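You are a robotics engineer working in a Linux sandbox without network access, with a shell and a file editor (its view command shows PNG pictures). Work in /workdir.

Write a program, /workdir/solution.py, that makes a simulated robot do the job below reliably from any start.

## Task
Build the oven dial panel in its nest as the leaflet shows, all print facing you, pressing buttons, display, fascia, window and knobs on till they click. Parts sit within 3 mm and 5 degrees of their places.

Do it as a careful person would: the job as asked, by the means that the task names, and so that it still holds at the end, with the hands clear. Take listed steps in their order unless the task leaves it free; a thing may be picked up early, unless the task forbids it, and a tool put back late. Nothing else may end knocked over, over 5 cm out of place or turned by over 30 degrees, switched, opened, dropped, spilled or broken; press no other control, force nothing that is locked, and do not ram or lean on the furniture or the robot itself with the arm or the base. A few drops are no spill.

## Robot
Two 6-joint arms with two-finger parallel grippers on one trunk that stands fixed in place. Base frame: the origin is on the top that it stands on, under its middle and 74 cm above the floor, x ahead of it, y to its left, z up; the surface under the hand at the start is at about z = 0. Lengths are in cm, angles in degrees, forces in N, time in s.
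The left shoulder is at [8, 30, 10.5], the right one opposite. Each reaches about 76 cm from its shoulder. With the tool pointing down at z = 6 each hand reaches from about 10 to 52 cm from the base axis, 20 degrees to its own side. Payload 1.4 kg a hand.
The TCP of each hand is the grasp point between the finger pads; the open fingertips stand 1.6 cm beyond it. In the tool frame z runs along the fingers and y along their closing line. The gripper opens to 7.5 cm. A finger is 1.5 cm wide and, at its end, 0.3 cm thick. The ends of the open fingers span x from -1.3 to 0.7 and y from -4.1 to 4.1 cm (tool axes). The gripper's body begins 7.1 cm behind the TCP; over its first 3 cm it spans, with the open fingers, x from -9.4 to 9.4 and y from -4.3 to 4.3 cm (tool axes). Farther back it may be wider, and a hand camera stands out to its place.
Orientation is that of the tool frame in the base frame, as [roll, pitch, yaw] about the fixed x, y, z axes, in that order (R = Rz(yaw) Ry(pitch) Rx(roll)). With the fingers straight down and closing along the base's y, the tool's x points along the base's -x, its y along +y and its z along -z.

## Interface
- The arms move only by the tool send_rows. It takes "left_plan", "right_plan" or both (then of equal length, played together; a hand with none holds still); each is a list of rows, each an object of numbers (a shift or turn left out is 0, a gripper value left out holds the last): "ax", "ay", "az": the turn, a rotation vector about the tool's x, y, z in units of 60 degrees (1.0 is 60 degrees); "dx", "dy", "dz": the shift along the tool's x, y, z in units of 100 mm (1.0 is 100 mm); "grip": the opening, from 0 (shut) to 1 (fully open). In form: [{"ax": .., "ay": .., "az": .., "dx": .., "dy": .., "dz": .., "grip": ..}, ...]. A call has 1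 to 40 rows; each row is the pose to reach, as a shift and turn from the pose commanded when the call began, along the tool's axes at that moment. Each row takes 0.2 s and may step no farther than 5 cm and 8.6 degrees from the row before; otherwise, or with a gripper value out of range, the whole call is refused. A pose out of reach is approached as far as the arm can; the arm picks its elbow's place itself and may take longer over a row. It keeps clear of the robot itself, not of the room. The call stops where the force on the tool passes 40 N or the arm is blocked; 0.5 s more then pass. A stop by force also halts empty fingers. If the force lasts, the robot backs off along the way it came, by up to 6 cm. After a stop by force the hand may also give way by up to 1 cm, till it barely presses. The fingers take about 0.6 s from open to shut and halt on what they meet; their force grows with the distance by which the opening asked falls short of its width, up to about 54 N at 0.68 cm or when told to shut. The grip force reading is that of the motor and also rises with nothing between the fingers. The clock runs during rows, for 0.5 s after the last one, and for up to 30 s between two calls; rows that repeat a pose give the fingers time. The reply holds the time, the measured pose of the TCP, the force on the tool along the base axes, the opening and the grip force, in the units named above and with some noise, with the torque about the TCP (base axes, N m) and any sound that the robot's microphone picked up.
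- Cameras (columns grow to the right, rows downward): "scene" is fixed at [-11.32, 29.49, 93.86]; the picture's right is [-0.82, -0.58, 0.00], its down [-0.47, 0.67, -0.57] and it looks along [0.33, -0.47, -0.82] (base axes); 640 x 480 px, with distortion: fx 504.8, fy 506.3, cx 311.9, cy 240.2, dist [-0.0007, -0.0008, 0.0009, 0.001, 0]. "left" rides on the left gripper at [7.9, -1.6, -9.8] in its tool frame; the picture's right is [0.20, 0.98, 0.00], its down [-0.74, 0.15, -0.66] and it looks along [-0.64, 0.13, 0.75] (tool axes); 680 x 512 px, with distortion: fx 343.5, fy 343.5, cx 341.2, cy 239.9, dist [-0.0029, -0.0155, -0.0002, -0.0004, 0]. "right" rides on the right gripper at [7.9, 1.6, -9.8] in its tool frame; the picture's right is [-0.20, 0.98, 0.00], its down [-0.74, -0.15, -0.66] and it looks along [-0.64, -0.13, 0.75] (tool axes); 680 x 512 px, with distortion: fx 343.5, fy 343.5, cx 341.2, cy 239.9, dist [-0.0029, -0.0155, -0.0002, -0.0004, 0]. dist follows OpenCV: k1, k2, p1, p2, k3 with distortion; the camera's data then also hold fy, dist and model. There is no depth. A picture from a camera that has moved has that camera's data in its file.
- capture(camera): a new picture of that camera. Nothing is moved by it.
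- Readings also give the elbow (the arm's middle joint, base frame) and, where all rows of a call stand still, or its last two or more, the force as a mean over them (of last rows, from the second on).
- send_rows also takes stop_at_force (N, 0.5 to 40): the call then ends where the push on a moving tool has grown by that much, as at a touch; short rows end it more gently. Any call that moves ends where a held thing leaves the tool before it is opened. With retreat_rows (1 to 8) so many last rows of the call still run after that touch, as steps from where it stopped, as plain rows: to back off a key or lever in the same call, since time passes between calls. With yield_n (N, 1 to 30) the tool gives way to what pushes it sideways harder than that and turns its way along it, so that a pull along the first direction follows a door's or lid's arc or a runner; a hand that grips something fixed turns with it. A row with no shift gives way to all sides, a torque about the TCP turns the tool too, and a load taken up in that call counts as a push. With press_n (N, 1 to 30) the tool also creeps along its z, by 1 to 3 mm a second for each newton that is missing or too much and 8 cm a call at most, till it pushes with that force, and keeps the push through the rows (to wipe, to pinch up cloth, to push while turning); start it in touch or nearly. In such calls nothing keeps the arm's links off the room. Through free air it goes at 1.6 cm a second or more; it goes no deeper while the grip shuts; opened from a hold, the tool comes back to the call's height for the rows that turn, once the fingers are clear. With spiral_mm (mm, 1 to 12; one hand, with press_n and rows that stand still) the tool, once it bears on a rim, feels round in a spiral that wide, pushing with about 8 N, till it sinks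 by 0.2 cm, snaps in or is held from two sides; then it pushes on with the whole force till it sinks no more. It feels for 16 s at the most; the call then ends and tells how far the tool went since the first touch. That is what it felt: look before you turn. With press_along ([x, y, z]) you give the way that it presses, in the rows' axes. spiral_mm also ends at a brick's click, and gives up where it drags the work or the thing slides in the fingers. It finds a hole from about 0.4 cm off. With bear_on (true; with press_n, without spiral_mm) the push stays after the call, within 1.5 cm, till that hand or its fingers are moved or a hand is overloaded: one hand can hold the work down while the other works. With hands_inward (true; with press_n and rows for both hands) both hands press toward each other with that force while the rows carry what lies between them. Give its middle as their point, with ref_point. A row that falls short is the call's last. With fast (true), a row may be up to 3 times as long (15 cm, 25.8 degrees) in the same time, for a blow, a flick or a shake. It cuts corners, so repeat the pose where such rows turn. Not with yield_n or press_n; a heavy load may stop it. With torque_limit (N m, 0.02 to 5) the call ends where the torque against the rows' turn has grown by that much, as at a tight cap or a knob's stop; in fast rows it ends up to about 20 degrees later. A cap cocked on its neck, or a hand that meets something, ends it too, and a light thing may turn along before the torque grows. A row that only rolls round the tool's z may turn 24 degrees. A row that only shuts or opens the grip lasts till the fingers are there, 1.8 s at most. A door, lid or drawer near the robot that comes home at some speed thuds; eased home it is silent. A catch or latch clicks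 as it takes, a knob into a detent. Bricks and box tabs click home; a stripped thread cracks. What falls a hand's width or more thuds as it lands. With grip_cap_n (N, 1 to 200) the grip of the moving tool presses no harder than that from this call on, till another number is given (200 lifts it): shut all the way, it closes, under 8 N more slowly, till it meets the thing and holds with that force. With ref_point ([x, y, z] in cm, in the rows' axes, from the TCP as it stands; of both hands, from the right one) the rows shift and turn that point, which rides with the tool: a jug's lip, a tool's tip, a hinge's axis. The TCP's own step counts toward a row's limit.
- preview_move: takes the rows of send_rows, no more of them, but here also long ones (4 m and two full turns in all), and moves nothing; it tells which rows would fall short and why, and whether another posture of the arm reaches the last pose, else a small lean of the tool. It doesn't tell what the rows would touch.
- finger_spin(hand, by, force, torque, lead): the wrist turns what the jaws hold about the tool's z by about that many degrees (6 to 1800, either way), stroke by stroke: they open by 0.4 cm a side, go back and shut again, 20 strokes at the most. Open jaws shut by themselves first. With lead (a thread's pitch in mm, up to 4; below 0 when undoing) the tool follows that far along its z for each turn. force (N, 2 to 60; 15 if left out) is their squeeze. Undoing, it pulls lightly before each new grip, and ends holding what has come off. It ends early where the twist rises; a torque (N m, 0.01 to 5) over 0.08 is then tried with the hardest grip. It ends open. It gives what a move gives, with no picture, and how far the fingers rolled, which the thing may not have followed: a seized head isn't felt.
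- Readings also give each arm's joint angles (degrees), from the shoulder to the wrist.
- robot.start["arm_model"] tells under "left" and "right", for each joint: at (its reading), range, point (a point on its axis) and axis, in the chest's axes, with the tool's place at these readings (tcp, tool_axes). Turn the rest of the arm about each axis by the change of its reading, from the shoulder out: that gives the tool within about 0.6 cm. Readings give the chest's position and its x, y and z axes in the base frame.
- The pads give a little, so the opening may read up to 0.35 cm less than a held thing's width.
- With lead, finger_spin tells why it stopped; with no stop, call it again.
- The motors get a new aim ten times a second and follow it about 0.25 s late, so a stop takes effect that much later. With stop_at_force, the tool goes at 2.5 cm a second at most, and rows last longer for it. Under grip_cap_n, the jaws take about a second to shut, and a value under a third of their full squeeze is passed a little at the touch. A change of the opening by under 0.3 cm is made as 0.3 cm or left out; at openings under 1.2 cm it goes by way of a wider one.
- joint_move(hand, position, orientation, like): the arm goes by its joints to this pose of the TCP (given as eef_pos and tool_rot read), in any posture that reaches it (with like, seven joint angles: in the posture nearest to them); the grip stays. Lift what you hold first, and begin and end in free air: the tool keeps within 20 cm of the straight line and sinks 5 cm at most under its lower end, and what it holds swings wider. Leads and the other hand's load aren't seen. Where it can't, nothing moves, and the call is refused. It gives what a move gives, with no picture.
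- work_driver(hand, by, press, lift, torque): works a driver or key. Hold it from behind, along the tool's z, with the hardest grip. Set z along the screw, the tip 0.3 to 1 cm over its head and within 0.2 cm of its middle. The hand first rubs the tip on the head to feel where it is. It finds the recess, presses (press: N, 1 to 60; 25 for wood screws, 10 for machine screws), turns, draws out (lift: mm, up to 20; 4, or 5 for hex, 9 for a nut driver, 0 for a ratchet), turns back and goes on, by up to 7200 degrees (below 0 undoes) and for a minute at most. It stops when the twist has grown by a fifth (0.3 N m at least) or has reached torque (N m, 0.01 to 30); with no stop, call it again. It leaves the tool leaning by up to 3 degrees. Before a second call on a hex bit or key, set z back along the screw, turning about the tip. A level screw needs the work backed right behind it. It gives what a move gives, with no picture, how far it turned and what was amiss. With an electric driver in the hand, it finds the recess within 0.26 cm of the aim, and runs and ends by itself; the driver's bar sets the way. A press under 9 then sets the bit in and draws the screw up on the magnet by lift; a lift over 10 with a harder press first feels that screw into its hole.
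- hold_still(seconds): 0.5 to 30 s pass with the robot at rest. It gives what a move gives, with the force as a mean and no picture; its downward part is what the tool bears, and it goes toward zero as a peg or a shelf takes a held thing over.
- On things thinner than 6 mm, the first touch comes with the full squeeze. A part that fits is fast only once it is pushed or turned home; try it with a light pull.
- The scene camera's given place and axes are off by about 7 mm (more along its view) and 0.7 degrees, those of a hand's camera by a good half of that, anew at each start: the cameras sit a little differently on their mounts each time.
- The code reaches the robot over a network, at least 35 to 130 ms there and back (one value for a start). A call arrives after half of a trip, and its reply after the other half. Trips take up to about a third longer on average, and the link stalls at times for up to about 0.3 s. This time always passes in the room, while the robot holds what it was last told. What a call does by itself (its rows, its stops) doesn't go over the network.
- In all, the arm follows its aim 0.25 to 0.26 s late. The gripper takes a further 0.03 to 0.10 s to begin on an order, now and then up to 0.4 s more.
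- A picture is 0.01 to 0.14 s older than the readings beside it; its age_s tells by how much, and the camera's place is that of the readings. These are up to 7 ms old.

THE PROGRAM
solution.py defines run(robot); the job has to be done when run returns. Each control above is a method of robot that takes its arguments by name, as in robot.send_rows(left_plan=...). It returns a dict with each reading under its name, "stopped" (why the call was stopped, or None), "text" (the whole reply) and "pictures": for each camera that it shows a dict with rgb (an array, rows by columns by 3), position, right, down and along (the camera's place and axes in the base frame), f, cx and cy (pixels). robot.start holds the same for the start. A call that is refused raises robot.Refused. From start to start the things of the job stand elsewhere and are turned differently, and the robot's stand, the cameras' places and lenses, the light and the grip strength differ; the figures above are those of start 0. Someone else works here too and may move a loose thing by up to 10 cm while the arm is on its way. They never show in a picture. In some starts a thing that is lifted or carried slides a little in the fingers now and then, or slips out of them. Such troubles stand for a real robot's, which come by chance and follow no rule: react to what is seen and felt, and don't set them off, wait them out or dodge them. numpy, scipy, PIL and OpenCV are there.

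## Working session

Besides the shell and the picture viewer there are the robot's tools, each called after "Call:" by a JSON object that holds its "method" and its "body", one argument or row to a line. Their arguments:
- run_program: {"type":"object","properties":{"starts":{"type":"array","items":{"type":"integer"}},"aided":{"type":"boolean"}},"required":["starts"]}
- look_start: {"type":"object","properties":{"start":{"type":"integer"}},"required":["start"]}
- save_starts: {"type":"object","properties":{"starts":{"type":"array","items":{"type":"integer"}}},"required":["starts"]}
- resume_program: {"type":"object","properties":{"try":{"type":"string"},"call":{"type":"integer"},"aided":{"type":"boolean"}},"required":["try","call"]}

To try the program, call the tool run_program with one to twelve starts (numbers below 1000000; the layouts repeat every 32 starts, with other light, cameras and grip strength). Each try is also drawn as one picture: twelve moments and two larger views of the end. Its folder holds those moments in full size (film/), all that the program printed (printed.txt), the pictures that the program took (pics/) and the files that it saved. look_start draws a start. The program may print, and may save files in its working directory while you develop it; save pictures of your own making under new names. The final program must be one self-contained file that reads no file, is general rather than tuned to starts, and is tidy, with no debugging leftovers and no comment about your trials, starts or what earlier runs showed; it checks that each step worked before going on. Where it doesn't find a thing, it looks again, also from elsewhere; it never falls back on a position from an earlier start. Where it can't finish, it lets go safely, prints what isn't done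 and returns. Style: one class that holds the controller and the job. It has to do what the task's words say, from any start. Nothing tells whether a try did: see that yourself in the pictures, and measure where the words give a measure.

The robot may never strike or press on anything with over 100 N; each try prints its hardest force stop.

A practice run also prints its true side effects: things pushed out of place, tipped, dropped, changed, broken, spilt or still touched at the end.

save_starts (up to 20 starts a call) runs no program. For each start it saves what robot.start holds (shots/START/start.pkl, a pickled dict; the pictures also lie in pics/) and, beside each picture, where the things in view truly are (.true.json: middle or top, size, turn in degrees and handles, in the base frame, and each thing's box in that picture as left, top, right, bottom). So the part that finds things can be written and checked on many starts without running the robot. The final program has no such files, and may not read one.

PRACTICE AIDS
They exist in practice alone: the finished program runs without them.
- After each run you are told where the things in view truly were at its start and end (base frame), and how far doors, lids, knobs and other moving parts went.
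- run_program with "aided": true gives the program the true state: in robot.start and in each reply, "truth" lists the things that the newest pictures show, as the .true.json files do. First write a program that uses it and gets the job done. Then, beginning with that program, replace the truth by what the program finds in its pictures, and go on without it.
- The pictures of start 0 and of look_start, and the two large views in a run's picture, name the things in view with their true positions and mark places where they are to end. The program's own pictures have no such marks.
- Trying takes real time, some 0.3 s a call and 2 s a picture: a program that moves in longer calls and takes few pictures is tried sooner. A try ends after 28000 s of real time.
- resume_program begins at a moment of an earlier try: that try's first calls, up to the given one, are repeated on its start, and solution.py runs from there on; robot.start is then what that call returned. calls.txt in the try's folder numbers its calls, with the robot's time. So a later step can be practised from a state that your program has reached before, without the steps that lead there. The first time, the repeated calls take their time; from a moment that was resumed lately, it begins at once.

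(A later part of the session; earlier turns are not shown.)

```bash
cd /workdir; cat src/a_geo.py src/g_plan.py
```

```text
"""Builds the oven dial panel in its nest.

Lengths are in cm and angles in degrees. Poses are 4 x 4 matrices.
"""
from itertools import cycle, islice, product, takewhile
from types import SimpleNamespace as Record

import cv2
import numpy as np
from scipy.linalg import block_diag
from scipy.spatial.transform import Rotation

# ---------------------------------------------------------------- geometry

X, Y, Z = np.eye(3)


def shift(x=0.0, y=0.0, z=0.0):
    pose = np.eye(4)
    pose[:3, 3] = x, y, z
    return pose


def turn(axis, degrees):
    pose = np.eye(4)
    pose[:3, :3] = cv2.Rodrigues(np.radians(degrees) * np.asarray(axis, float))[0]
    return pose


def inverse(pose):
    result = np.eye(4)
    result[:3, :3] = pose[:3, :3].T
    result[:3, 3] = -pose[:3, :3].T @ pose[:3, 3]
    return result


def apply(pose, points):
    return np.asarray(points, float) @ pose[:3, :3].T + pose[:3, 3]


def to_pose(twist):
    """Pose from a shift (cm) and a rotation vector (degrees)."""
    return shift(*twist[:3]) @ turn(twist[3:], 1.0)


def to_twist(pose):
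    return np.append(pose[:3, 3], Rotation.from_matrix(pose[:3, :3]).as_rotvec(degrees=True))


def adjoint(pose):
    """Maps a small twist in the pose's own frame to the outer frame."""
    rot, (x, y, z) = pose[:3, :3], np.radians(pose[:3, 3])
    result = np.zeros((6, 6))
    result[:3, :3] = result[3:, 3:] = rot
    result[:3, 3:] = np.array([[0, -z, y], [z, 0, -x], [-y, x, 0]]) @ rot
    return result


def spread(*sigmas):
    return np.diag(np.square(sigmas))


def yaw_of(pose):
    return np.degrees(np.arctan2(pose[1, 0], pose[0, 0]))


def lean_of(pose):
    return np.degrees(np.arccos(np.clip(pose[2, 2], -1, 1)))


def altered(record, **changes):
    return Record(**{**vars(record), **changes})


def unit(vectors):
    return vectors / (np.linalg.norm(vectors, axis=-1, keepdims=True) + 1e-9)


def upward(tool):
    """The steepest way up between a tool's fingers."""
    return unit(Z - tool[2, 1] * tool[:3, 1])


# ---------------------------------------------------------------- the arms

SHOULDER = {"left": np.array([6.0, 30.0, 10.5]), "right": np.array([6.0, -30.0, 10.5])}
JOINT_LOW = np.array([-140.0, -88.0, 20.0, -88.0, -88.0, -118.0])
JOINT_HIGH = np.array([140.0, 118.0, 175.0, 88.0, 88.0, 118.0])
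UPPER_ARM, FOREARM, WRIST = 26.4, (24.5, 0.0, 6.0), 7.4
TOOL = (4.4, 0.0, 16.63)
DOWN = turn(Y, 180)


def joint_frames(hand, q):
    """The frames of the six joints and, last, of the tool."""
    links = (turn(Z, q[0]), shift(x=2) @ turn(Y, q[1]), shift(z=UPPER_ARM) @ turn(Y, q[2] - 90),
             shift(*FOREARM) @ turn(Y, q[3] - 90), shift(z=-WRIST) @ turn(X, q[4]), turn(Z, q[5]),
             DOWN @ shift(*TOOL))
    frames = [shift(*SHOULDER[hand])]
    for link in links:
        frames.append(frames[-1] @ link)
    return frames[1:]


def tool_pose(hand, q):
    return joint_frames(hand, q)[-1]


def joint_twists(frames):
    """How a degree of each joint moves the tool, as twists in the base frame."""
    return np.column_stack([adjoint(frame)[:, axis] for frame, axis in zip(frames, (5, 4, 4, 4, 3, 5))])


def joints_for(hand, pose):
    """Joint angles that give the tool this pose; beyond the arm's length they leave the joints' range."""
    wrist = apply(pose, np.negative(TOOL)) - SHOULDER[hand]
    azimuth = np.degrees(np.arctan2(wrist[1], wrist[0]))
    pitch, side, roll = Rotation.from_matrix((turn(Z, -azimuth) @ pose @ DOWN)[:3, :3]).as_euler("YXZ")
    out, up = np.hypot(*wrist[:2]) - 2 + WRIST * np.sin(pitch), wrist[2] + WRIST * np.cos(pitch)
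    forearm = np.linalg.norm(FOREARM)
    cosine = np.clip((out ** 2 + up ** 2 - UPPER_ARM ** 2 - forearm ** 2) / (2 * UPPER_ARM * forearm), -1, 1)
    bend = np.arccos(cosine)
    shoulder = np.arctan2(out, up) - np.arctan2(forearm * np.sin(bend), UPPER_ARM + forearm * cosine)
    elbow = bend + np.arctan2(FOREARM[2], FOREARM[0])
    return np.append(azimuth, np.degrees([shoulder, elbow, pitch + np.pi - shoulder - elbow, side, roll]))


def read_tool(reply, hand):
    pose = shift(*reply[hand + "_eef_pos"])
    pose[:3, :3] = Rotation.from_euler("xyz", reply[hand + "_tool_rot"], degrees=True).as_matrix()
    return pose


def read_camera(picture):
    pose = shift(*picture["position"])
    pose[:3, :3] = Rotation.from_matrix(np.transpose([picture[k] for k in ("right", "down", "along")])).as_matrix()
    return pose


    # ------------------------------------------------------------ looking

    def shoot(self, arm):
        shot = self.make_shot(arm, self.robot.capture(camera=arm.hand)["pictures"][arm.hand])
        self.attend(shot)
        return shot

    def look(self, arm):
        """Takes a picture and lets the landmarks in it tell where the hand is."""
        shot = self.shoot(arm)
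        if arm.held:
            self.measure_held(shot)
            shot.view = blanked(shot.view, arm.held.kind, inverse(arm.mount) @ arm.held.grasp)
        marks = [thing for thing in self.known()
                 if thing.name in GROUND or thing is self.board and thing.seat is not None]
        shot.shows = [thing.name for thing in marks if self.measure(shot, thing)]
        return shot

    @staticmethod
    def measure_held(shot):
        """Measures how the part sits in the fingers, and whether it has slid there."""
        arm, thing = shot.arm, shot.arm.held
        guess = inverse(arm.mount) @ thing.taken
        result = fit_widely(shot.view, thing.kind.carried, guess, thing.taken_doubt)
        slid = fit_well(shot.view, thing.kind.carried, guess, thing.slid_doubt)
        thing.result, thing.slid = result, slid  # DEV
        if slid.share > max(0.5, result.share) and slid.count > 1.2 * result.count + 3:
            thing.taken = thing.grasp = arm.mount @ slid.pose
        elif result.share > 0.3:
            thing.grasp = arm.mount @ result.pose

    def sweep(self, posture, azimuths):
        """Pictures of the table from high above, with each arm in turn."""
        shots = []
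        for arm in self.arms:
            side = np.array([1, 1, 1, 1, 1, 1] if arm.hand == "right" else [-1, 1, 1, 1, -1, -1])
            for azimuth in azimuths:
                goal = side * [azimuth, *posture]
                arm.parked = False
                self.send(arm, self.along([arm.command, goal, goal, goal]), 0.0)
                shots.append(self.shoot(arm))
            self.park(arm)
        return shots

    def look_closer(self, point, backs):
        """A picture of a place on the table from one of these distances, or None if no arm gets there."""
        solids, points = self.obstacles(), self.hand_points(0.0)
        for arm in sorted(self.arms, key=lambda arm: np.linalg.norm(SHOULDER[arm.hand] - point)):
            azimuth = yaw_of(np.outer(point - SHOULDER[arm.hand], X))
            for lean, roll, back in product((0, 15, 30, 45), (90, -90, 0), backs):
                pose = shift(*point) @ turn(Z, azimuth) @ turn(Y, -lean) @ turn(Z, roll) @ DOWN @ shift(z=-back)
                links = self.links_for(arm, pose)
                if links is not None and self.clearance(arm, links, points, solids) > 3:
                    self.travel(arm, links, 0.0)
                    return self.look(arm)
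        return None

    def search(self, shots, wary):
        """Searches shots for what is missing, and looks closer where it seems to be and where it was.

        If wary, a thing that lies flat waits till what it may lie on is found.
        """
        for thing in self.things:
            needs = ["nest", *(thing.kind.lies_on if wary and thing.kind.flat else ())]
            if thing.pose is not None or any(self.named[name].pose is None for name in needs if name != thing.name):
                continue
            if thing.name == "leaflet":
                self.find_leaflet(thing, shots)
                continue
            hints = self.find(thing, shots, wary and thing is not self.nest)
            backs = (16, 11) if thing.kind.length > 10 else (11, 16)
            for point in [*hints[:1], thing.last, *hints[1:3]] if self.named["leaflet"].pose is not None else ():
                shot = thing.pose is None and point is not None and self.look_closer(point, backs)
                if shot:
                    shots.append(shot)
                    self.find(thing, shots if thing.kind.fallen and thing.kind.length > 10 else [shot])

    def survey(self):
        """Finds afresh all that isn't in the panel, looking from more places while something is missing."""
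        shots = []
        for sweep in SWEEPS:
            self.clear_hands()
            shots += self.sweep(*sweep)
            if sweep is SWEEPS[0]:
                for thing in self.known(self.named["leaflet"]):
                    if thing.seat is None:
                        thing.last, thing.pose = thing.pose[:3, 3], None
                for shot in shots if self.nest.pose is not None else ():
                    self.attend(shot)
                    self.measure(shot, self.nest)
            self.search(shots, sweep is not SWEEPS[-1])
            if len(self.known()) == len(self.things):
                return

    # ------------------------------------------------------------ choosing how to take and place a part

    def seat_of(self, step):
        """Where a step's part belongs. The fascia has to fit both the plate and the board's buttons."""
        board = self.nest.pose if self.board.seat is None else self.board.pose @ inverse(self.board.seat)
        share = 1.0 if step.base == "board" else 0.5 if step.name == "fascia" else 0.0
        return self.nest.pose @ to_pose(share * to_twist(inverse(self.nest.pose) @ board)) @ step.seat

    def hover_height(self, thing, step):
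        """How far above its seat a part is clear of the panel."""
        top = max(other.seat[2, 3] + other.kind.high for other in self.things if other.seat is not None)
        over = top + 1.0 - step.seat[2, 3] - thing.kind.low if thing.kind.length > 10 else 0
        return max(over, thing.kind.entry + 2.0)

    def hold_cost(self, arm, tool, points, solids, lift):
        """What speaks against a pose of the tool, or None if the arm can't come down to it."""
        links, above = self.links_for(arm, tool), self.links_for(arm, shift(z=lift) @ tool)
        if links is None or above is None:
            return None
        room, points = self.elbow_room(arm, tool), self.arm_points(arm, links, points)
        gap, lowest = min(distances(points + up * Z, solids).min() for up in (0, 1.5, 3)), points[:, 2].min()
        if gap < 0.03 or lowest < -0.25 or room < 0:
            return None
        barred = sum(np.all(abs(q - some) < NEARBY) for q in arm.barred for some in (links, above))
        return (3 * max(0, 0.5 - gap) + 4 * max(0, 0.1 - lowest) + max(0, 55 - links[2]) / 20
                + max(0, links[2] - 130) / 15 + max(0, abs(links[5]) - 100) / 15 + abs(links[5]) / 400
                + (lean_of(tool @ DOWN) / 40) ** 2 + max(0, 2.5 - room) / 2 + 5 * barred)

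    def best_turn(self, arm, thing, pose, grip, solids, wider=1.5, step=15, lift=3.0):
        """The cheapest of a thing's equal poses at which an arm can hold it so, with its cost, or None."""
        points = np.vstack([self.hand_points(min(grip.width + more, 7.5)) for more in (0, wider)])
        turns = [turn(Z, yaw) for yaw in range(0, 360, step if thing.kind.round else 360)]
        costs = (self.hold_cost(arm, pose @ turned @ grip.pose, points, solids, lift) for turned in turns)
        return cheapest(Record(arm=arm, grip=grip, pose=pose, turn=turned, cost=cost)
                        for turned, cost in zip(turns, costs) if cost is not None)

    def picks(self, thing, pose):
        solids = self.obstacles(thing)
        found = (self.best_turn(arm, thing, pose, grip, solids)
                 for arm, grip in product(self.arms, thing.kind.grips))
        return sorted(filter(None, found), key=lambda pick: pick.cost + pick.grip.cost)

    def seatings(self, thing, step):
        """The ways to hold a part at its seat, by arm and grip."""
        solids = self.obstacles(thing, *self.on_nest())
        found = (self.best_turn(arm, thing, self.seat_of(step), grip, solids, 0.5, 90, self.hover_height(thing, step))
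                 for arm, grip in product(self.arms, thing.kind.grips) if grip.seats)
        ways = list(filter(None, found))
        for way in ways:  # a stretched arm can't make fine moves
            way.cost += max(0, 72 - self.posture(way.arm, way.pose @ way.turn @ way.grip.pose)[2]) / 2
        return ways

    def direct(self, thing, pose, seatings):
        """The cheapest way to take a part from a pose and seat it with the same grip, or None."""
        solids, options = self.obstacles(thing), []
        for place in seatings:
            pick = self.best_turn(place.arm, thing, pose, place.grip, solids)
            if pick:
                options.append(Record(thing=thing, pick=pick, place=place, seats=True,
                                      cost=pick.cost + place.cost + 2 * place.grip.cost))
        return cheapest(options)

    def free_spots(self, thing, near):
        """Places on the bare table with room round them, those nearest to some points first."""
        kind, (x, y) = thing.kind, self.nest.pose[:2, 3]
        poses = [shift(x + dx, y + dy) @ turn(Z, yaw) for dx in range(-15, 28, 3) for dy in range(-45, 46, 3)
                 for yaw in ([0] if kind.round else range(0, 360, 30))]
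        poses.sort(key=lambda pose: sum(np.sum((pose[:2, 3] - at[:2]) ** 2) for at in near))
        solids, points = self.obstacles(thing), self.outline_points(kind) * [1, 1, 0] + [0, 0, 0.15]
        solids = [planes[abs(planes[:, 2]) < 0.9] for planes in solids]
        return (pose for pose in poses if distances(apply(pose, points), solids).min() > 3.0)

    def onward_cost(self, thing, pose, seatings):
        """What it takes to seat a part that is let go at a pose; if it lies upset there, to take it once more."""
        level, stance = settled(thing.kind, pose)
        if stance is not thing.kind.stances[0]:
            return min((pick.cost + pick.grip.cost + 5 for pick in self.picks(thing, level @ stance)), default=99)
        way = self.direct(thing, level @ stance, seatings)
        return way.cost if way else 99

    def detour(self, thing, picks=None):
        """The cheapest way to set a part down where it can then be taken for its seat, or None."""
        picks = picks or self.picks(thing, thing.pose)
        if not picks:
            return None
        seatings = self.seatings(thing, next(step for step in self.steps if step.name == thing.name))
        near = [SHOULDER[way.arm.hand] + 22 * X for way in (cheapest(seatings), picks[0]) if way]
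        solids, options = self.obstacles(thing), []
        tasks = [(pick, stance) for pick in picks[:6] for stance in pick.grip.onto or thing.kind.stances]
        for ground in islice(self.free_spots(thing, near), 2500):
            for pick, stance in tasks:
                place = self.best_turn(pick.arm, thing, ground @ stance, pick.grip, solids, 1.0, 30)
                if place:
                    cost = 2 + 4 * thing.moves + pick.cost + pick.grip.cost + place.cost
                    cost += self.onward_cost(thing, ground @ stance, seatings)
                    options.append(Record(thing=thing, pick=pick, place=place, seats=False, cost=cost))
                    break
            if sum(option.cost < 99 for option in options) >= (4 if thing.kind.round else 20):
                break
        return cheapest(options)

    def near(self, thing, margin, above=-1.0):
        """The loose parts whose foot comes within a margin of a thing's outline and is higher than its own."""
        kind, level = thing.kind, shift(*thing.pose[:2, 3]) @ turn(Z, yaw_of(thing.pose))
        foot = apply(thing.pose, box_corners(kind))[:, 2].min()
        solids = moved(bulk(0, 0, kind.length + 2 * margin, kind.width + 2 * margin, foot + above, 20), level).solids
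        return [other for other in self.loose(thing)
                if distances(apply(other.pose, self.outline_points(other.kind)), solids).min() < 0]

    def on_nest(self):
        return self.near(self.nest, 0.8)

    def plan(self, step):
        """What to do next for a step: seat its part, or set it or what is in the way down elsewhere."""
        parts = [thing for thing in self.loose() if thing.name == step.name]
        if not parts:
            missing = [thing for thing in self.things if thing.name == step.name and thing.pose is None]
            raise self.mishap(missing[0], "the %s wasn't found")
        ways = [self.detour(other) for thing in self.on_nest() or parts if thing.kind.length > 10
                for other in self.near(thing, 0.0, 0.5)]
        if not any(ways):
            ways = [self.detour(thing) for thing in self.on_nest()]
        if not any(ways):
            ways = [self.direct(thing, thing.pose, self.seatings(thing, step)) for thing in parts]
            if not any(way and way.cost < 4 for way in ways):
                ways += [self.detour(thing) for thing in parts]
        if not any(ways):
            ways = [self.detour(other) for other in self.near(parts[0], 3.0)]
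        if not any(ways):
            raise Hitch("there is no way to take the %s" % step.name)
        return cheapest(ways)
```

```bash
cd /workdir; cat src/c_parts.py; cat dev/dbg.py dev/hooks.py
```

```text
# ---------------------------------------------------------------- the things of the job
# In its own frame a thing's x runs along its length and its print reads from -y.

BUTTON_COLOURS = {"red": RED, "orange": (190, 110, 40), "yellow": (200, 184, 52), "white": WHITE,
                  "blue": (52, 92, 172), "green": (45, 135, 70)}
SWITCHES = (-7.7, -5.9, -4.1, 4.1, 5.9, 7.7)
POSTS = tuple(product((-10.0, 10.0), (1.4, -1.4)))
SHAFTS = (-10.6, 10.6)
KEY = (-6.0, 0.8)


def nest_shape():
    guides = [(x, 0, 1.2, 3.6) for x in (-13.6, 13.6)]
    guides += [(x, y, 2.4, 1.2) for x, y in product((-10.75, 10.75), (-3.53, 3.53))]
    bevel = [(rectangle(0, 0, 29.72, 9.43), -0.13), (rectangle(0, 0, 29.6, 9.3), 0)]
    return joined([solid(bevel, LIGHT, None, TABLE, "top foot"), bulk(0, 0, 29.6, 9.3, -0.8, -0.2),
                   mark(rectangle(0, -4.06, 9, 1.26), 0, ANY, ANY),
                   block(circle(*KEY, 0.78, 12), 0, 0.5, RED, None, LIGHT, "sides foot"),
                   *(mark(circle(x, y, 0.82, 12), 0.11, ANY, ANY) for x, y in rectangle(0, 0, 27.88, 7.56)),
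                   *(solid([(rectangle(x, y, a, b), 0), (rectangle(x, y, a, b), 0.35),
                            (rectangle(x, y, a - 0.5, b - 0.5), 0.6)], ANY) for x, y, a, b in guides)])


def plate_shape(ground=None):
    """The plate's rim shows only against a known ground."""
    rims = [hollow(block(rectangle(0, 0, 26, 5.8), 0, 0.8, GREY, None, ground))] if ground else []
    return joined([*rims, bulk(0, 0, 25.9, 5.7, 0, 0.25),
                   *(bulk(0, y, 24, 0.12, 0, 1.15) for y in (-2.55, 2.55)),
                   *(bulk(x, 0, 0.12, 3.9, 0, 1.15) for x in (-12.64, 12.64)),
                   mark(circle(*KEY, 1.81), 0.3, RED, GREY), mark(circle(*KEY, 0.96, 12), 0.3, GREY, RED),
                   *(block(circle(x, y, 0.4, 8), 0.3, 1.2, DARK, None, GREY, "sides foot") for x, y in POSTS),
                   *(bulk(x, y, 0.25, 0.25, 0.3, 2.8) for x, y in POSTS)])


def board_shape():
    pieces = [block(rectangle(0, 0, 24.8, 4.62), -0.17, 0, GREEN, (110, 130, 110)),
              block(rectangle(0, 0.4, 3.8, 0.9), 0, 0.58, BLACK, None, GREEN)]
    for x, y in POSTS:
        pieces += [mark(circle(x, y, 0.85, 12), 0, GOLD, GREEN), mark(circle(x, y, 0.5, 8), 0, BLACK, GOLD)]
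    for x in SHAFTS:
        pieces += [block(rectangle(x, 0, 1.4, 1.4), 0, 0.8, LIGHT, None, GREEN, "top"),
                   block(circle(x, 0, 0.88, 12), 0.8, 1.8, ANY, show="sides"),
                   block(circle(x, 0, 0.6, 12), 1.8, 2.6, ANY, show="sides"), bulk(x, 0, 0.3, 0.3, 2.6, 3.1)]
    for x, colour in zip(SWITCHES, BUTTON_COLOURS.values()):
        pieces += [mark(rectangle(x, -1.15, 1.22, 0.47), 0, colour, GREEN),
                   block(rectangle(x, 0, 1.2, 1.2), 0, 0.4, BLACK, None, GREEN), bulk(x, 0, 0.3, 0.3, 0.4, 1.1)]
    return joined(pieces)


def fascia_shape(holes=()):
    shell = [bulk(0, 0, 26, 5.8, -0.2, 0), *(bulk(0, y, 26, 0.2, -3.3, 0) for y in (-2.8, 2.8)),
             *(bulk(x, 0, 0.2, 5.8, -3.3, 0) for x in (-12.9, 12.9))]
    openings = [rectangle(0, 0, 5.2, 2.4), *(circle(x, 0, 1.09 if x in SHAFTS else 1.55, 16) for x in holes)]
    return joined([hollow(block(rectangle(0, 0, 26, 5.8), -3.3, 0, BLACK)), *shell,
                   mark(rectangle(0, 2.09, 16.9, 0.12), 0, WHITE, BLACK),
                   *(mark(outline, z, ANY, ANY) for outline in openings for z in (0, -0.2))])


def display_shape():
    body, face = rectangle(0, 0, 5.0, 2.2), rectangle(0, 0, 4.84, 2.05)
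    return joined([block(body, -0.89, 0, WHITE, show="sides foot"),
                   hollow(solid([(body, -0.89), (face, 0)], BLACK, WHITE, show="top")),
                   block(rectangle(0, 0.4, 3.0, 0.25), -1.4, -0.89, GOLD, show="sides foot"),
                   mark(rectangle(0, 0.2, 3.85, 1.25), 0, WHITE, BLACK),
                   *(mark(circle(x, y, 0.33, 6), 0, BLACK, WHITE)
                     for x, y in product((-1.56, -0.695, 0.695, 1.56), (0.44, -0.03)))])


def window_shape():
    return joined([block(rectangle(0, 0, 5.8, 3.0), -0.55, 0, LIGHT, DARK, show="top"),
                   mark(rectangle(0, 0, 4.67, 1.87), 0, BLACK, LIGHT)])


def button_shape(colour):
    return joined([block(circle(0, 0, 1.4, 28), -1.8, -0.05, colour), mark(circle(0, 0, 0.5, 12), -1.8, BLACK, colour)])


def spacer_shape():
    return joined([block(circle(0, 0, 1.2, 24), -1.8, 0, GOLD, BRASS),
                   *(mark(circle(0, 0, 0.5, 12), z, BLACK, GOLD) for z in (-0.05, -1.8))])


def knob_shape():
    return joined([block(circle(0, 0, 2.8), -1.8, -0.05, BLACK), mark(circle(0, 0, 2.42), 0, LIGHT, BLACK),
                   mark(circle(0, 0, 0.6, 12), -1.8, BLACK, DARK)])


def tray_shape():
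    tiers = [(rounded(26.8, 12.27, 0.77), -0.4), (rounded(27, 12.5, 0.77), 0.7)]
    return joined([hollow(solid(tiers, DARK, None, TABLE, "top foot")), bulk(0, 0, 26, 11.5, -0.4, 0),
                   *(bulk(0, y, 26, 0.3, 0, 0.65) for y in (-5.95, 5.95)),
                   *(bulk(x, 0, 0.3, 11.5, 0, 0.65) for x in (-13.2, 13.2))])


def rest_shape():
    return joined([block(rectangle(0, 0, 22, 12.4), -0.3, 0, BLUE, None, TABLE),
                   *(bulk(x, -3, 0.8, 5.6, 0, 1.1) for x in (-6, 6)),
                   *(bulk(x, 3.8, 5.8, 3.2, 0, 0.6) for x in (-4.5, 4.5))])


def finger_shape(opening):
    """The outline that the open fingers show to the hand's camera, in the tool's frame."""
    corners = np.array([[0.666, 2.387, -5.158], [0.667, 0.756, -1.253], [0.651, 0.379, 0.939], [0.333, 0.031, 1.606],
                        [-0.737, -0.038, 1.182], [-5.124, 0.239, -3.679], [0.696, 0.01, 1.366], [0.696, 0.13, 1.366]])
    edges = []
    for side, (i, count) in product((1, -1), ((0, 30), (1, 16), (3, 6), (4, 40), (6, 4))):
        start, end, inside = (np.array([*corners[i:i + 2], (-0.5, 0.6, -4)]) + [0, opening / 2, 0]) * [1, side, 1]
        start, end = start + (end - start) * 0.08, end + (start - end) * 0.08
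        normal = unit(np.cross(end - start, inside - start))
        edges.append(edge(start, end, [normal, -normal], [inside] * 2, [BLACK] * 2, GREY,
                          spacing=np.linalg.norm(end - start) / count))
    return Record(edges=np.vstack(edges), solids=[])


def tipped(angle, width, height):
    """The stance of a box that is turned about its length; its frame is at its top."""
    across, up = abs(turn(X, angle)[2, 1:3])
    return shift(z=(width * across + height * up) / 2) @ turn(X, angle) @ shift(z=height / 2)


def grips(width, depth, yaws=(0, 180), at=(0.0, 0.0, 0.0), cost=0.0, tilts=(0, 15, 30, 42), rolls=(0,), swings=(0,),
          lying=np.eye(4), onto=()):
    """Ways to hold a thing with the fingertips `depth` below the point `at`, tilted about their closing line.

    A grip whose closing line is skew, by a roll or a swing, reaches farther but only serves to move the thing.
    One for a thing that has turned over is given for it `lying` so, and serves to tip it `onto` a better stance.
    """
    def pose(yaw, roll, tilt):
        turned = turn(Z, yaw) @ turn(X, roll) @ turn(Y, -tilt) @ DOWN
        return inverse(lying) @ shift(*at) @ shift(z=0.45 - depth) @ turned @ shift(z=-1.15)

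    angles = (sorted({*some, *np.negative(some)}) for some in (tilts, rolls, swings))
    return [Record(pose=pose(yaw + swing, roll, tilt), shut=pose(yaw + swing / 2, roll / 2, tilt), width=width,
                   skew=np.hypot(roll, swing), onto=onto, seats=abs(tilt) <= 15 and not (roll or swing or onto),
                   tilt=abs(tilt),  # DEV
                   cost=cost + (min(abs(tilt), 45) / 20) ** 2 + np.hypot(roll, swing) / 3)
            for yaw, tilt, roll, swing in product(yaws, *angles)]


def kind(shape, length, width, low, high, colours, **more):
    """What is known of a kind of thing.

    `low` and `high` bound it along its z. `colours` fill its outline at the z of `face`, but for a `core`;
    `askew` tells how it looks from the side. A `keyed` thing has a right way round. It lies `raised` above the
    table (mean and deviation), perhaps on the things in `lies_on`, and `leans` by about that much round its x and
    y; most often it lies `flat`, in the first of its `stances`, in any of which it may be let go. After a fall it
    may also lie in one of its `upsets`, from which the `rescues` take it. A part meets the panel `entry` above
    its seat, is `rubbed` about if it sticks there, needs force from the height `tight` on, and perhaps `clicks`.
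    """
    facts = dict(shape=shape, carried=shape, fitted=shape, body=shape, length=length, width=width, low=low, high=high,
                 round=length == width, count=1, colours=colours, face=0.0, core=None, askew=None, opening=None,
                 keyed=False, raised=(0.0, 0.02), lies_on=(), leans=(0.1, 0.05), flat=True, stances=[shift(z=-low)],
                 fallen=False, upsets=[], grips=[], rescues=[], entry=0.0, rubbed=False, tight=0.0, clicks=False)
    return Record(**{**facts, **more})


def small(shape, width, colours, headed=True, **more):
    """A round part. After a fall it is tipped from its head onto its side, and from its side nearly onto its foot."""
    def stances(angle):
        return [turn(Z, yaw) @ tipped(angle, width, 1.8) for yaw in range(0, 360, 30)]

    side, over = stances(90)[0], stances(180)[0]
    rescues = grips(width, 1.1, (0,), (0, 0, 1.8), 5.0, (36,), lying=over, onto=stances(106))
    rescues += grips(width, 1.1, (0,), tilts=(54,), onto=stances(16))
    return kind(shape, width, width, -1.8, 0.0, colours, raised=(0.3, 0.25), leans=(3.0, 3.0), lies_on=("tray", "rest"),
                grips=grips(width, 1.1, (0,)), upsets=[side, over] if headed else [side], rescues=rescues, **more)


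def fascia_rescues():
    """From its face it is tipped onto its side by a wall, and from its side so far that it drops onto its rim."""
    def stances(*angles):
        return [tipped(angle, 5.8, 3.3) for angle in angles]

    by_wall = [grips(0.2, 1.6, at=(x, y, 3.3), cost=5.0, tilts=(0, 20), lying=stances(180)[0], onto=stances(97, -97))
               for x in (0, -5, 5) for y in (-2.8, 2.8)]
    by_side = [grips(3.3, 1.4, at=(x, 0, 5.8), tilts=(0, 20), lying=side, onto=stances(25, -25))
               for x in (0, -5, 5) for side in stances(90, 270)]
    return sum(by_wall + by_side, [])


GROUND = ("nest", "tray", "rest")
SOCKET = (0.0, 0.4, 0.58)
KINDS = {
    "nest": kind(nest_shape(), 29.6, 9.4, -0.8, 0.6, [LIGHT, WHITE]),
    "leaflet": kind(bulk(0, 0, 42, 29.7, -14, 0), 42.0, 29.7, -14.0, 0.0, [LIGHT, (215, 215, 205), (150, 152, 145)]),
    "tray": kind(tray_shape(), 27.0, 12.5, -0.4, 0.7, [DARK], face=0.3),
    "rest": kind(rest_shape(), 22.0, 12.4, -0.3, 1.1, [BLUE, GREEN]),
    "plate": kind(plate_shape((150, 175, 192)), 26.0, 5.8, 0.0, 2.8, [GREY], keyed=True, face=0.5, raised=(0.0, 0.3),
                  leans=(2.0, 1.0), entry=1.0, carried=plate_shape((175, 185, 192)), fitted=plate_shape(),
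                  grips=[g for x in (0, -4, 4) for g in grips(5.8, 0.0, at=(x, 0, 0.2), cost=abs(x) / 3)]),
    "fascia": kind(fascia_shape(SHAFTS + SWITCHES), 26.0, 5.8, -3.3, 0.0, [BLACK, (45, 50, 55)], keyed=True, face=-1.5,
                   raised=(0.0, 0.3), leans=(2.0, 1.0), entry=0.65, clicks=True, opening=(5.0, 2.2),
                   rubbed=True, fitted=fascia_shape(), body=bulk(0, 0, 26, 5.8, -3.3, 0),
                   upsets=[tipped(angle, 5.8, 3.3) for angle in (90, 180, 270)], rescues=fascia_rescues(),
                   grips=[g for x in (0, -4, 4) for g in grips(5.8, 1.9, at=(x, 0, 0), cost=abs(x) / 2)]
                   + grips(5.8, 1.8, rolls=(9, 16))),
    "board": kind(board_shape(), 24.8, 4.6, -0.16, 3.2, [GREEN, (70, 112, 95)], keyed=True, raised=(0.9, 0.8),
                  leans=(7.0, 3.0), flat=False, lies_on=GROUND + ("plate", "fascia"), entry=0.7,
                  grips=grips(3.8, 0.5, (90, 270), SOCKET) + grips(0.9, 0.5, (0, 180), SOCKET, 1.0)),
    "window": kind(window_shape(), 5.8, 3.0, -0.9, 0.0, [GREY, LIGHT], core=(4.67, 1.87, [BLACK, (35, 42, 60)]),
                   raised=(0.8, 0.5), leans=(3.0, 2.0), lies_on=GROUND, entry=0.4, tight=0.15, clicks=True,
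                   grips=grips(3.0, 0.45) + grips(5.8, 0.45, (90, 270), cost=1.0)),
    "display": kind(display_shape(), 5.0, 2.2, -1.4, 0.0, [BLACK, DARK], core=(3.85, 1.25, [DARK, GREY, LIGHT]),
                    askew=dict(colours=[BLACK, DARK, GREY, LIGHT, WHITE], core=None, face=-0.5), keyed=True,
                    raised=(0.1, 0.5), leans=(20.0, 6.0), lies_on=GROUND, entry=0.6, tight=0.6, clicks=True,
                    stances=[shift(z=z) @ turn(X, lean) for z, lean in ((1.26, 20), (1.4, 0), (1.4, 35), (1.6, -20))],
                    upsets=[tipped(angle, 2.2, 0.89) for angle in (90, 180, 270)],
                    grips=grips(2.2, 0.65) + grips(2.2, 0.8, rolls=(10, 20))
                    + grips(5.0, 0.7, (90, 270), cost=0.5, tilts=(0, 15, 30, 42, 52, 62, 72), swings=(0, 8, 15))),
    "knob": small(knob_shape(), 2.8, [LIGHT, WHITE], count=2, entry=1.2, clicks=True),
    **{name: small(button_shape(colour), 1.4, [colour, np.multiply(colour, 0.8 if colour is WHITE else 0.55)],
                   face=-0.7, entry=0.7, clicks=True) for name, colour in BUTTON_COLOURS.items()},
    "spacer": small(spacer_shape(), 1.2, [GOLD, BRASS], headed=False, count=4, face=-0.6, entry=2.5),
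}


def fallen(name):
    """A kind of part after a fall: it may lie anywhere, askew, and turned over."""
    usual = KINDS[name]
    lies_on = tuple(other for other in KINDS if other not in (name, "leaflet")
                    and max(KINDS[other].length, usual.length) > 10)
    askew = dict(colours=[BLACK, DARK], face=-0.6) if name == "knob" else usual.askew
    lie = dict(raised=(0.3, 0.35)) if usual.round else dict(raised=(1.0, 2.0), leans=(18.0, 12.0))
    return altered(usual, fallen=True, lies_on=lies_on, askew=askew, grips=usual.grips + usual.rescues, **lie)


def settled(kind, pose):
    """The stance that a part at this pose is nearest to, and the level pose on which it has that stance."""
    if kind.round and 45 < lean_of(pose) < 135:
        pose = pose @ turn(Z, np.degrees(np.arctan2(-pose[2, 0], pose[2, 1])))
    stance = min([kind.stances[0], *kind.upsets], key=lambda stance: lean_of(pose @ inverse(stance)))
    foot = pose @ inverse(stance)
    return shift(*foot[:2, 3]) @ turn(Z, yaw_of(foot)), stance


FALLEN = {name: fallen(name) for name in KINDS}

# The leaflet's steps: each part, what it sits on, and its seat in the nest's frame.
STEPS = [Record(name=name, base=base, seat=shift(*at)) for name, base, at in (
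    ("plate", "nest", (0, 0, 0)), *(("spacer", "nest", (x, y, 2.1)) for x, y in POSTS), ("board", "nest", (0, 0, 2.26)),
    *((name, "board", (x, 0, 4.48)) for name, x in zip(BUTTON_COLOURS, SWITCHES)), ("display", "board", (0, 0, 3.71)),
    ("fascia", "nest", (0, 0, 4.1)), ("window", "nest", (0, 0, 4.8)),
    *(("knob", "board", (x, 0, 6.0)) for x in SHAFTS))]
"""helpers to replay shots of a run with the state before them"""
import sys,os,glob
exec(open('/workdir/dev/mock.py').read().split("if __name__")[0])
_c=open('/workdir/dev/core.py').read(); exec(_c[_c.index('def draw'):_c.index('def diff')])
LOGF=open('pre.txt','w')
def at(run,i):
    """builder in the last saved state before shot i, and that shot"""
    R=pickle.load(open(f'/workdir/runs/{run}/rec.pkl','rb')); r=R[i]
    call=max(c for c in (int(f.split('state')[1][:-4]) for f in glob.glob(f'/workdir/runs/{run}/state*')) if c<r["call"])
    b=P.__new__(P); load(b,f'/workdir/runs/{run}/state{call}.pkl')
    for t in b.things:
        if t.kind.grips and t.seat is None or t.name in('tray','rest'): t.shape=t.kind.shape
    return b,R
def shot_of(b,R,i):
    r=R[i]; arm=b.arms[r['hand']=='right']; arm.links=r['links']; arm.opening=r['opening']; p=dict(r['meta'],rgb=cv2.imdecode(r['jpg'],1)); r0=next(x for x in R if x['hand']==r['hand']); arm.gains=make_view(dict(r0['meta'],rgb=cv2.imdecode(r0['jpg'],1))).gains
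    s=b.make_shot(arm,p); b.attend(s); return s


# ---------------------------------------------------------------- DEV HOOKS (not part of the final file)
import pickle, traceback, time, zlib, sys, os
np.set_printoptions(precision=2, suppress=True, linewidth=200)
LOGF = None; REC = []; CTL = []; NOTES = []
RESUME = None; STOP_AFTER = None
def log(*a): print(*a, file=LOGF, flush=True)
def wrap(name, before=None, after=None):
    f = getattr(PanelBuilder, name); static = isinstance(PanelBuilder.__dict__[name], staticmethod)
    def g(self, *a, **k):
        c = before(self, *a, **k) if before else None
        r = f(*a, **k) if static else f(self, *a, **k)
        if after: after(self, r, c, *a, **k)
        return r
    setattr(PanelBuilder, name, g)
def res(t, r=None): r = r or t.result; return '%s s%.2f n%d' % (t.name, r.share, r.count)
def b_send(self, arm, rows, *a, **k): return arm.joints.copy(), arm.command.copy(), self.calls
def a_send(self, r, c, arm, rows, *a, **k):
    CTL.append((arm.hand, sys._getframe(3 if sys._getframe(2).f_code.co_name == 'steer' else 2).f_code.co_name, c[0], c[1], rows[-1], arm.joints.copy(), len(rows), arm.held and arm.held.name))
def b_note(self, arm, reply):
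    extra = [l for l in reply['text'].split('\n') if not l.startswith(('left_', 'right_', 'left joints', 'right joints', 'clock', 'chest', 'head', 'stops so far'))]
    if extra: log('      TEXT', extra, 'call', self.calls)
def a_shot(self, r, c, arm, picture):
    r.i = len(REC); REC.append(dict(hand=arm.hand, jpg=cv2.imencode('.jpg', picture['rgb'], [1, 95])[1], meta={k: v for k, v in picture.items() if k != 'rgb'}, opening=arm.opening, mount=arm.mount, fits=[], cam=self.camera(r), call=self.calls, links=r.links))
def keep(self, shot, t, result, tag=''):
    REC[shot.i]['fits'].append((t.name + tag, result.pose, result.share, result.count, len(STEPS) - len(self.steps)))
def a_measure(self, r, c, shot, t):
    if t.result.count:
        keep(self, shot, t, t.result)
        if not self.surveying and t.name not in ('tray', 'rest'): log('      #%d' % shot.i, res(t), r, 'moved', to_twist(inverse(c) @ t.result.pose))
def b_measure(self, shot, t): return inverse(self.camera(shot)) @ t.pose
def a_held(self, r, c, shot):
    t = shot.arm.held; keep(self, shot, t, t.result, '*'); slid = t.taken is not c
    log('      #%d held' % shot.i, res(t), '| s%.2f n%d' % (t.slid.share, t.slid.count), 'SLID' if slid else 'vs taken', to_twist(inverse(c) @ t.grasp), 'w %.2f' % shot.arm.opening)
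    if slid: NOTES.append('slid ' + t.name)
def a_accept(self, r, c, shot, t, result):
    keep(self, shot, t, result)
    if not self.surveying: log('      #%d accept %s s%.2f n%d' % (shot.i, t.name, result.share, result.count), t.pose[:3, 3], 'yaw %.1f lean %.1f' % (yaw_of(t.pose), lean_of(t.pose)), 'FALLEN' * t.kind.fallen)
def b_survey(self): self.surveying = True; log('SURVEY call', self.calls, 'shot', len(REC))
def a_survey(self, r, c):
    self.surveying = False
    log('  ' + '; '.join('%s %s' % (t.name, 'MISSING' if t.pose is None else '%.1f,%.1f,%.0f c%.0f s%.0f' % (*t.pose[:2, 3], yaw_of(t.pose), t.best.colour * 100, t.best.share * 100)) for t in self.things if t.seat is None and (t.pose is None or getattr(t, 'best', None))))
def b_take(self, t, pick): log('  take', t.name, t.pose[:3, 3], pick.arm.hand, 'tilt', pick.grip.tilt, 'w', pick.grip.width, 'ONTO' * bool(pick.grip.onto), 'cost %.1f' % pick.cost, 'q', self.links_for(pick.arm, pick.pose @ pick.turn @ pick.grip.pose).round(), 'call', self.calls)
def a_take(self, r, c, t, pick):
    if r: log('    taken: w %.2f' % t.squeezed, 'off', to_twist(pick.grip.pose @ t.taken))
    else: log('    REPLAN'); NOTES.append('replan ' + t.name)
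def a_settle(self, r, c, arm, goal, point, *a): log('    settle %d calls' % (self.calls - c), apply(self.tool(arm), point) - apply(goal, point), to_twist(self.tool(arm) @ inverse(goal))[3:])
def a_lower(self, r, c, arm, goal, point, h): log('    lower: left %.2f' % r, apply(self.tool(arm), point) - apply(goal, point), to_twist(self.tool(arm) @ inverse(goal))[3:], 'F', self.reply[arm.hand + '_wrist_force'])
def where(self, arm):
    if arm.held: return to_twist(inverse(self.seat_of(self.steps[0])) @ self.tool(arm) @ arm.held.grasp)
    return apply(inverse(self.seat_of(self.steps[0])) @ self.tool(arm), TIPS)
def a_push(self, r, c, arm, goal, point, force, rubs=()): log('    %s %.0f' % ('rub' if len(rubs) else 'push', force), where(self, arm), 'F', self.reply[arm.hand + '_wrist_force'])
def a_ease(self, r, c, arm): log('    eased', where(self, arm)[:3], 'F', self.reply[arm.hand + '_wrist_force'])
def b_add(self, t, step): log('    SEATED', t.name, to_twist(inverse(self.seat_of(step)) @ t.pose))
def hitched(self, h):
    if 'where it was' in str(h): log('      last seek s%.2f n%d' % self.sought)
    log('HITCH', h, 'call', self.calls, 'shot', len(REC), 'in', '>'.join(f.name for f in traceback.extract_tb(h.__traceback__) if f.name != 'g')); NOTES.append('H:%s' % str(h)[:60]); self.surveying = False
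    if len([n for n in NOTES if n.startswith('H:')]) >= MAX_HITCHES: raise RuntimeError('hitches')
PanelBuilder.hitched = hitched
def surprised(self, shot, r): log('      #%d SURPRISE s%.2f n%d' % (shot.i, r.share, r.count)); NOTES.append('surprise')
PanelBuilder.surprised = surprised
def kept(self, shot, t): keep(self, shot, t, t.result); log('      #%d at seat' % shot.i, res(t))
PanelBuilder.kept = kept
def staged(self, arm, goal, point, stage): e = apply(self.tool(arm), point) - apply(goal, point); log('      stage %.2f' % stage, e, 'F', self.reply[arm.hand + '_wrist_force'])
PanelBuilder.staged = staged
def b_advance(self):
    if STOP_AFTER is not None and len(STEPS) - len(self.steps) >= STOP_AFTER: raise RuntimeError('stop')
    save(self); log('STEP', self.steps[0].name, self.steps[0].seat[:3, 3], 'call', self.calls, 'clock', self.reply['clock'], 'real %.0f cpu %.0f' % (time.time() - T0, time.process_time()))
wrap('send', b_send, a_send); wrap('note', b_note); wrap('make_shot', None, a_shot); wrap('measure', b_measure, a_measure); wrap('measure_held', lambda self, shot: shot.arm.held.taken, a_held)
wrap('find_mount', None, lambda self, r, c, arm, p: LOGF and log('mount s%.2f' % arm.mount_share)); wrap('seek', None, lambda self, r, *a, **k: setattr(self, 'sought', (r.share, r.count))); wrap('accept', None, a_accept); wrap('survey', b_survey, a_survey); wrap('take', b_take, a_take); wrap('settle', lambda self, *a: self.calls, a_settle)
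wrap('lower', None, a_lower); wrap('push', None, a_push); wrap('ease', None, a_ease); wrap('add_to_panel', b_add); wrap('advance', b_advance)
wrap('set_down', lambda self, arm, pose: log('  set down at', pose[:3, 3], round(yaw_of(pose)), 'lean %.0f' % lean_of(pose), 'q', self.posture(arm, pose @ inverse(arm.held.grasp)).round()))
wrap('seat', lambda self, arm, step, turned: log('  seat', arm.held.name, 'q', self.posture(arm, self.seat_of(step) @ turned @ inverse(arm.held.grasp)).round(), 'call', self.calls))
wrap('height_seen', None, lambda self, r, c, *a: log('    height seen', r and round(r, 2)))
wrap('resync', None, lambda self, r, c, arm: log('    resync', arm.joints - arm.command))
wrap('travel', None, lambda self, r, c, *a, **k: self.spare < 0 and (log('    TIGHT ROUTE %.1f' % self.spare), NOTES.append('tight %.1f' % self.spare)))
def save(self):
    for t in self.things:
        t.result = t.slid = None
    d = {k: v for k, v in self.__dict__.items() if k not in ('robot', 'finds') and not callable(v)}; d['reply'] = {k: v for k, v in self.reply.items() if k != 'pictures'}
    open('state%d.pkl' % self.calls, 'wb').write(zlib.compress(pickle.dumps(d), 1))
def load(b, path):
    b.__dict__.update(pickle.loads(zlib.decompress(open(path, 'rb').read()))); b.steps = STEPS[len(STEPS) - len(b.steps):]
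    for a in b.arms: a.leaning = False
    for t in b.things:
        if t.shape is t.kind.shape: t.shape = KINDS[t.name].shape
        t.kind = (FALLEN if getattr(t.kind, 'fallen', 0) else KINDS)[t.name]; t.moves = getattr(t, 'moves', 0)
class Counting:
    def __init__(s, robot): s.r = robot; s.start = robot.start; s.Refused = robot.Refused; s.b = None
    def __getattr__(s, k):
        f = getattr(s.r, k)
        def g(**kw):
            s.b.calls += 1; return f(**kw)
        return g
MAX_HITCHES = 7
def run(robot):
    global LOGF, T0
    LOGF = open('log.txt', 'w'); T0 = time.time(); c = Counting(robot)
    if RESUME:
        b = c.b = PanelBuilder.__new__(PanelBuilder); b.robot = c; load(b, RESUME); b.find_mount = lambda *a: 1; c.start = dict(pictures=dict(left=0, right=0))
        b.survey = lambda: b.__dict__.pop('survey')
    else:
        b = c.b = PanelBuilder(c); b.calls = 0; b.surveying = False
    try: b.build()
    except Exception as e: log(traceback.format_exc()[-900:]); print('FAILED', repr(e), len(b.steps), 'left')
    finally:
        log('END calls', b.calls, 'real %.0f cpu %.0f' % (time.time() - T0, time.process_time())); pickle.dump(REC, open('rec.pkl', 'wb')); pickle.dump(CTL, open('ctl.pkl', 'wb'))
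        print('; '.join(NOTES))
```

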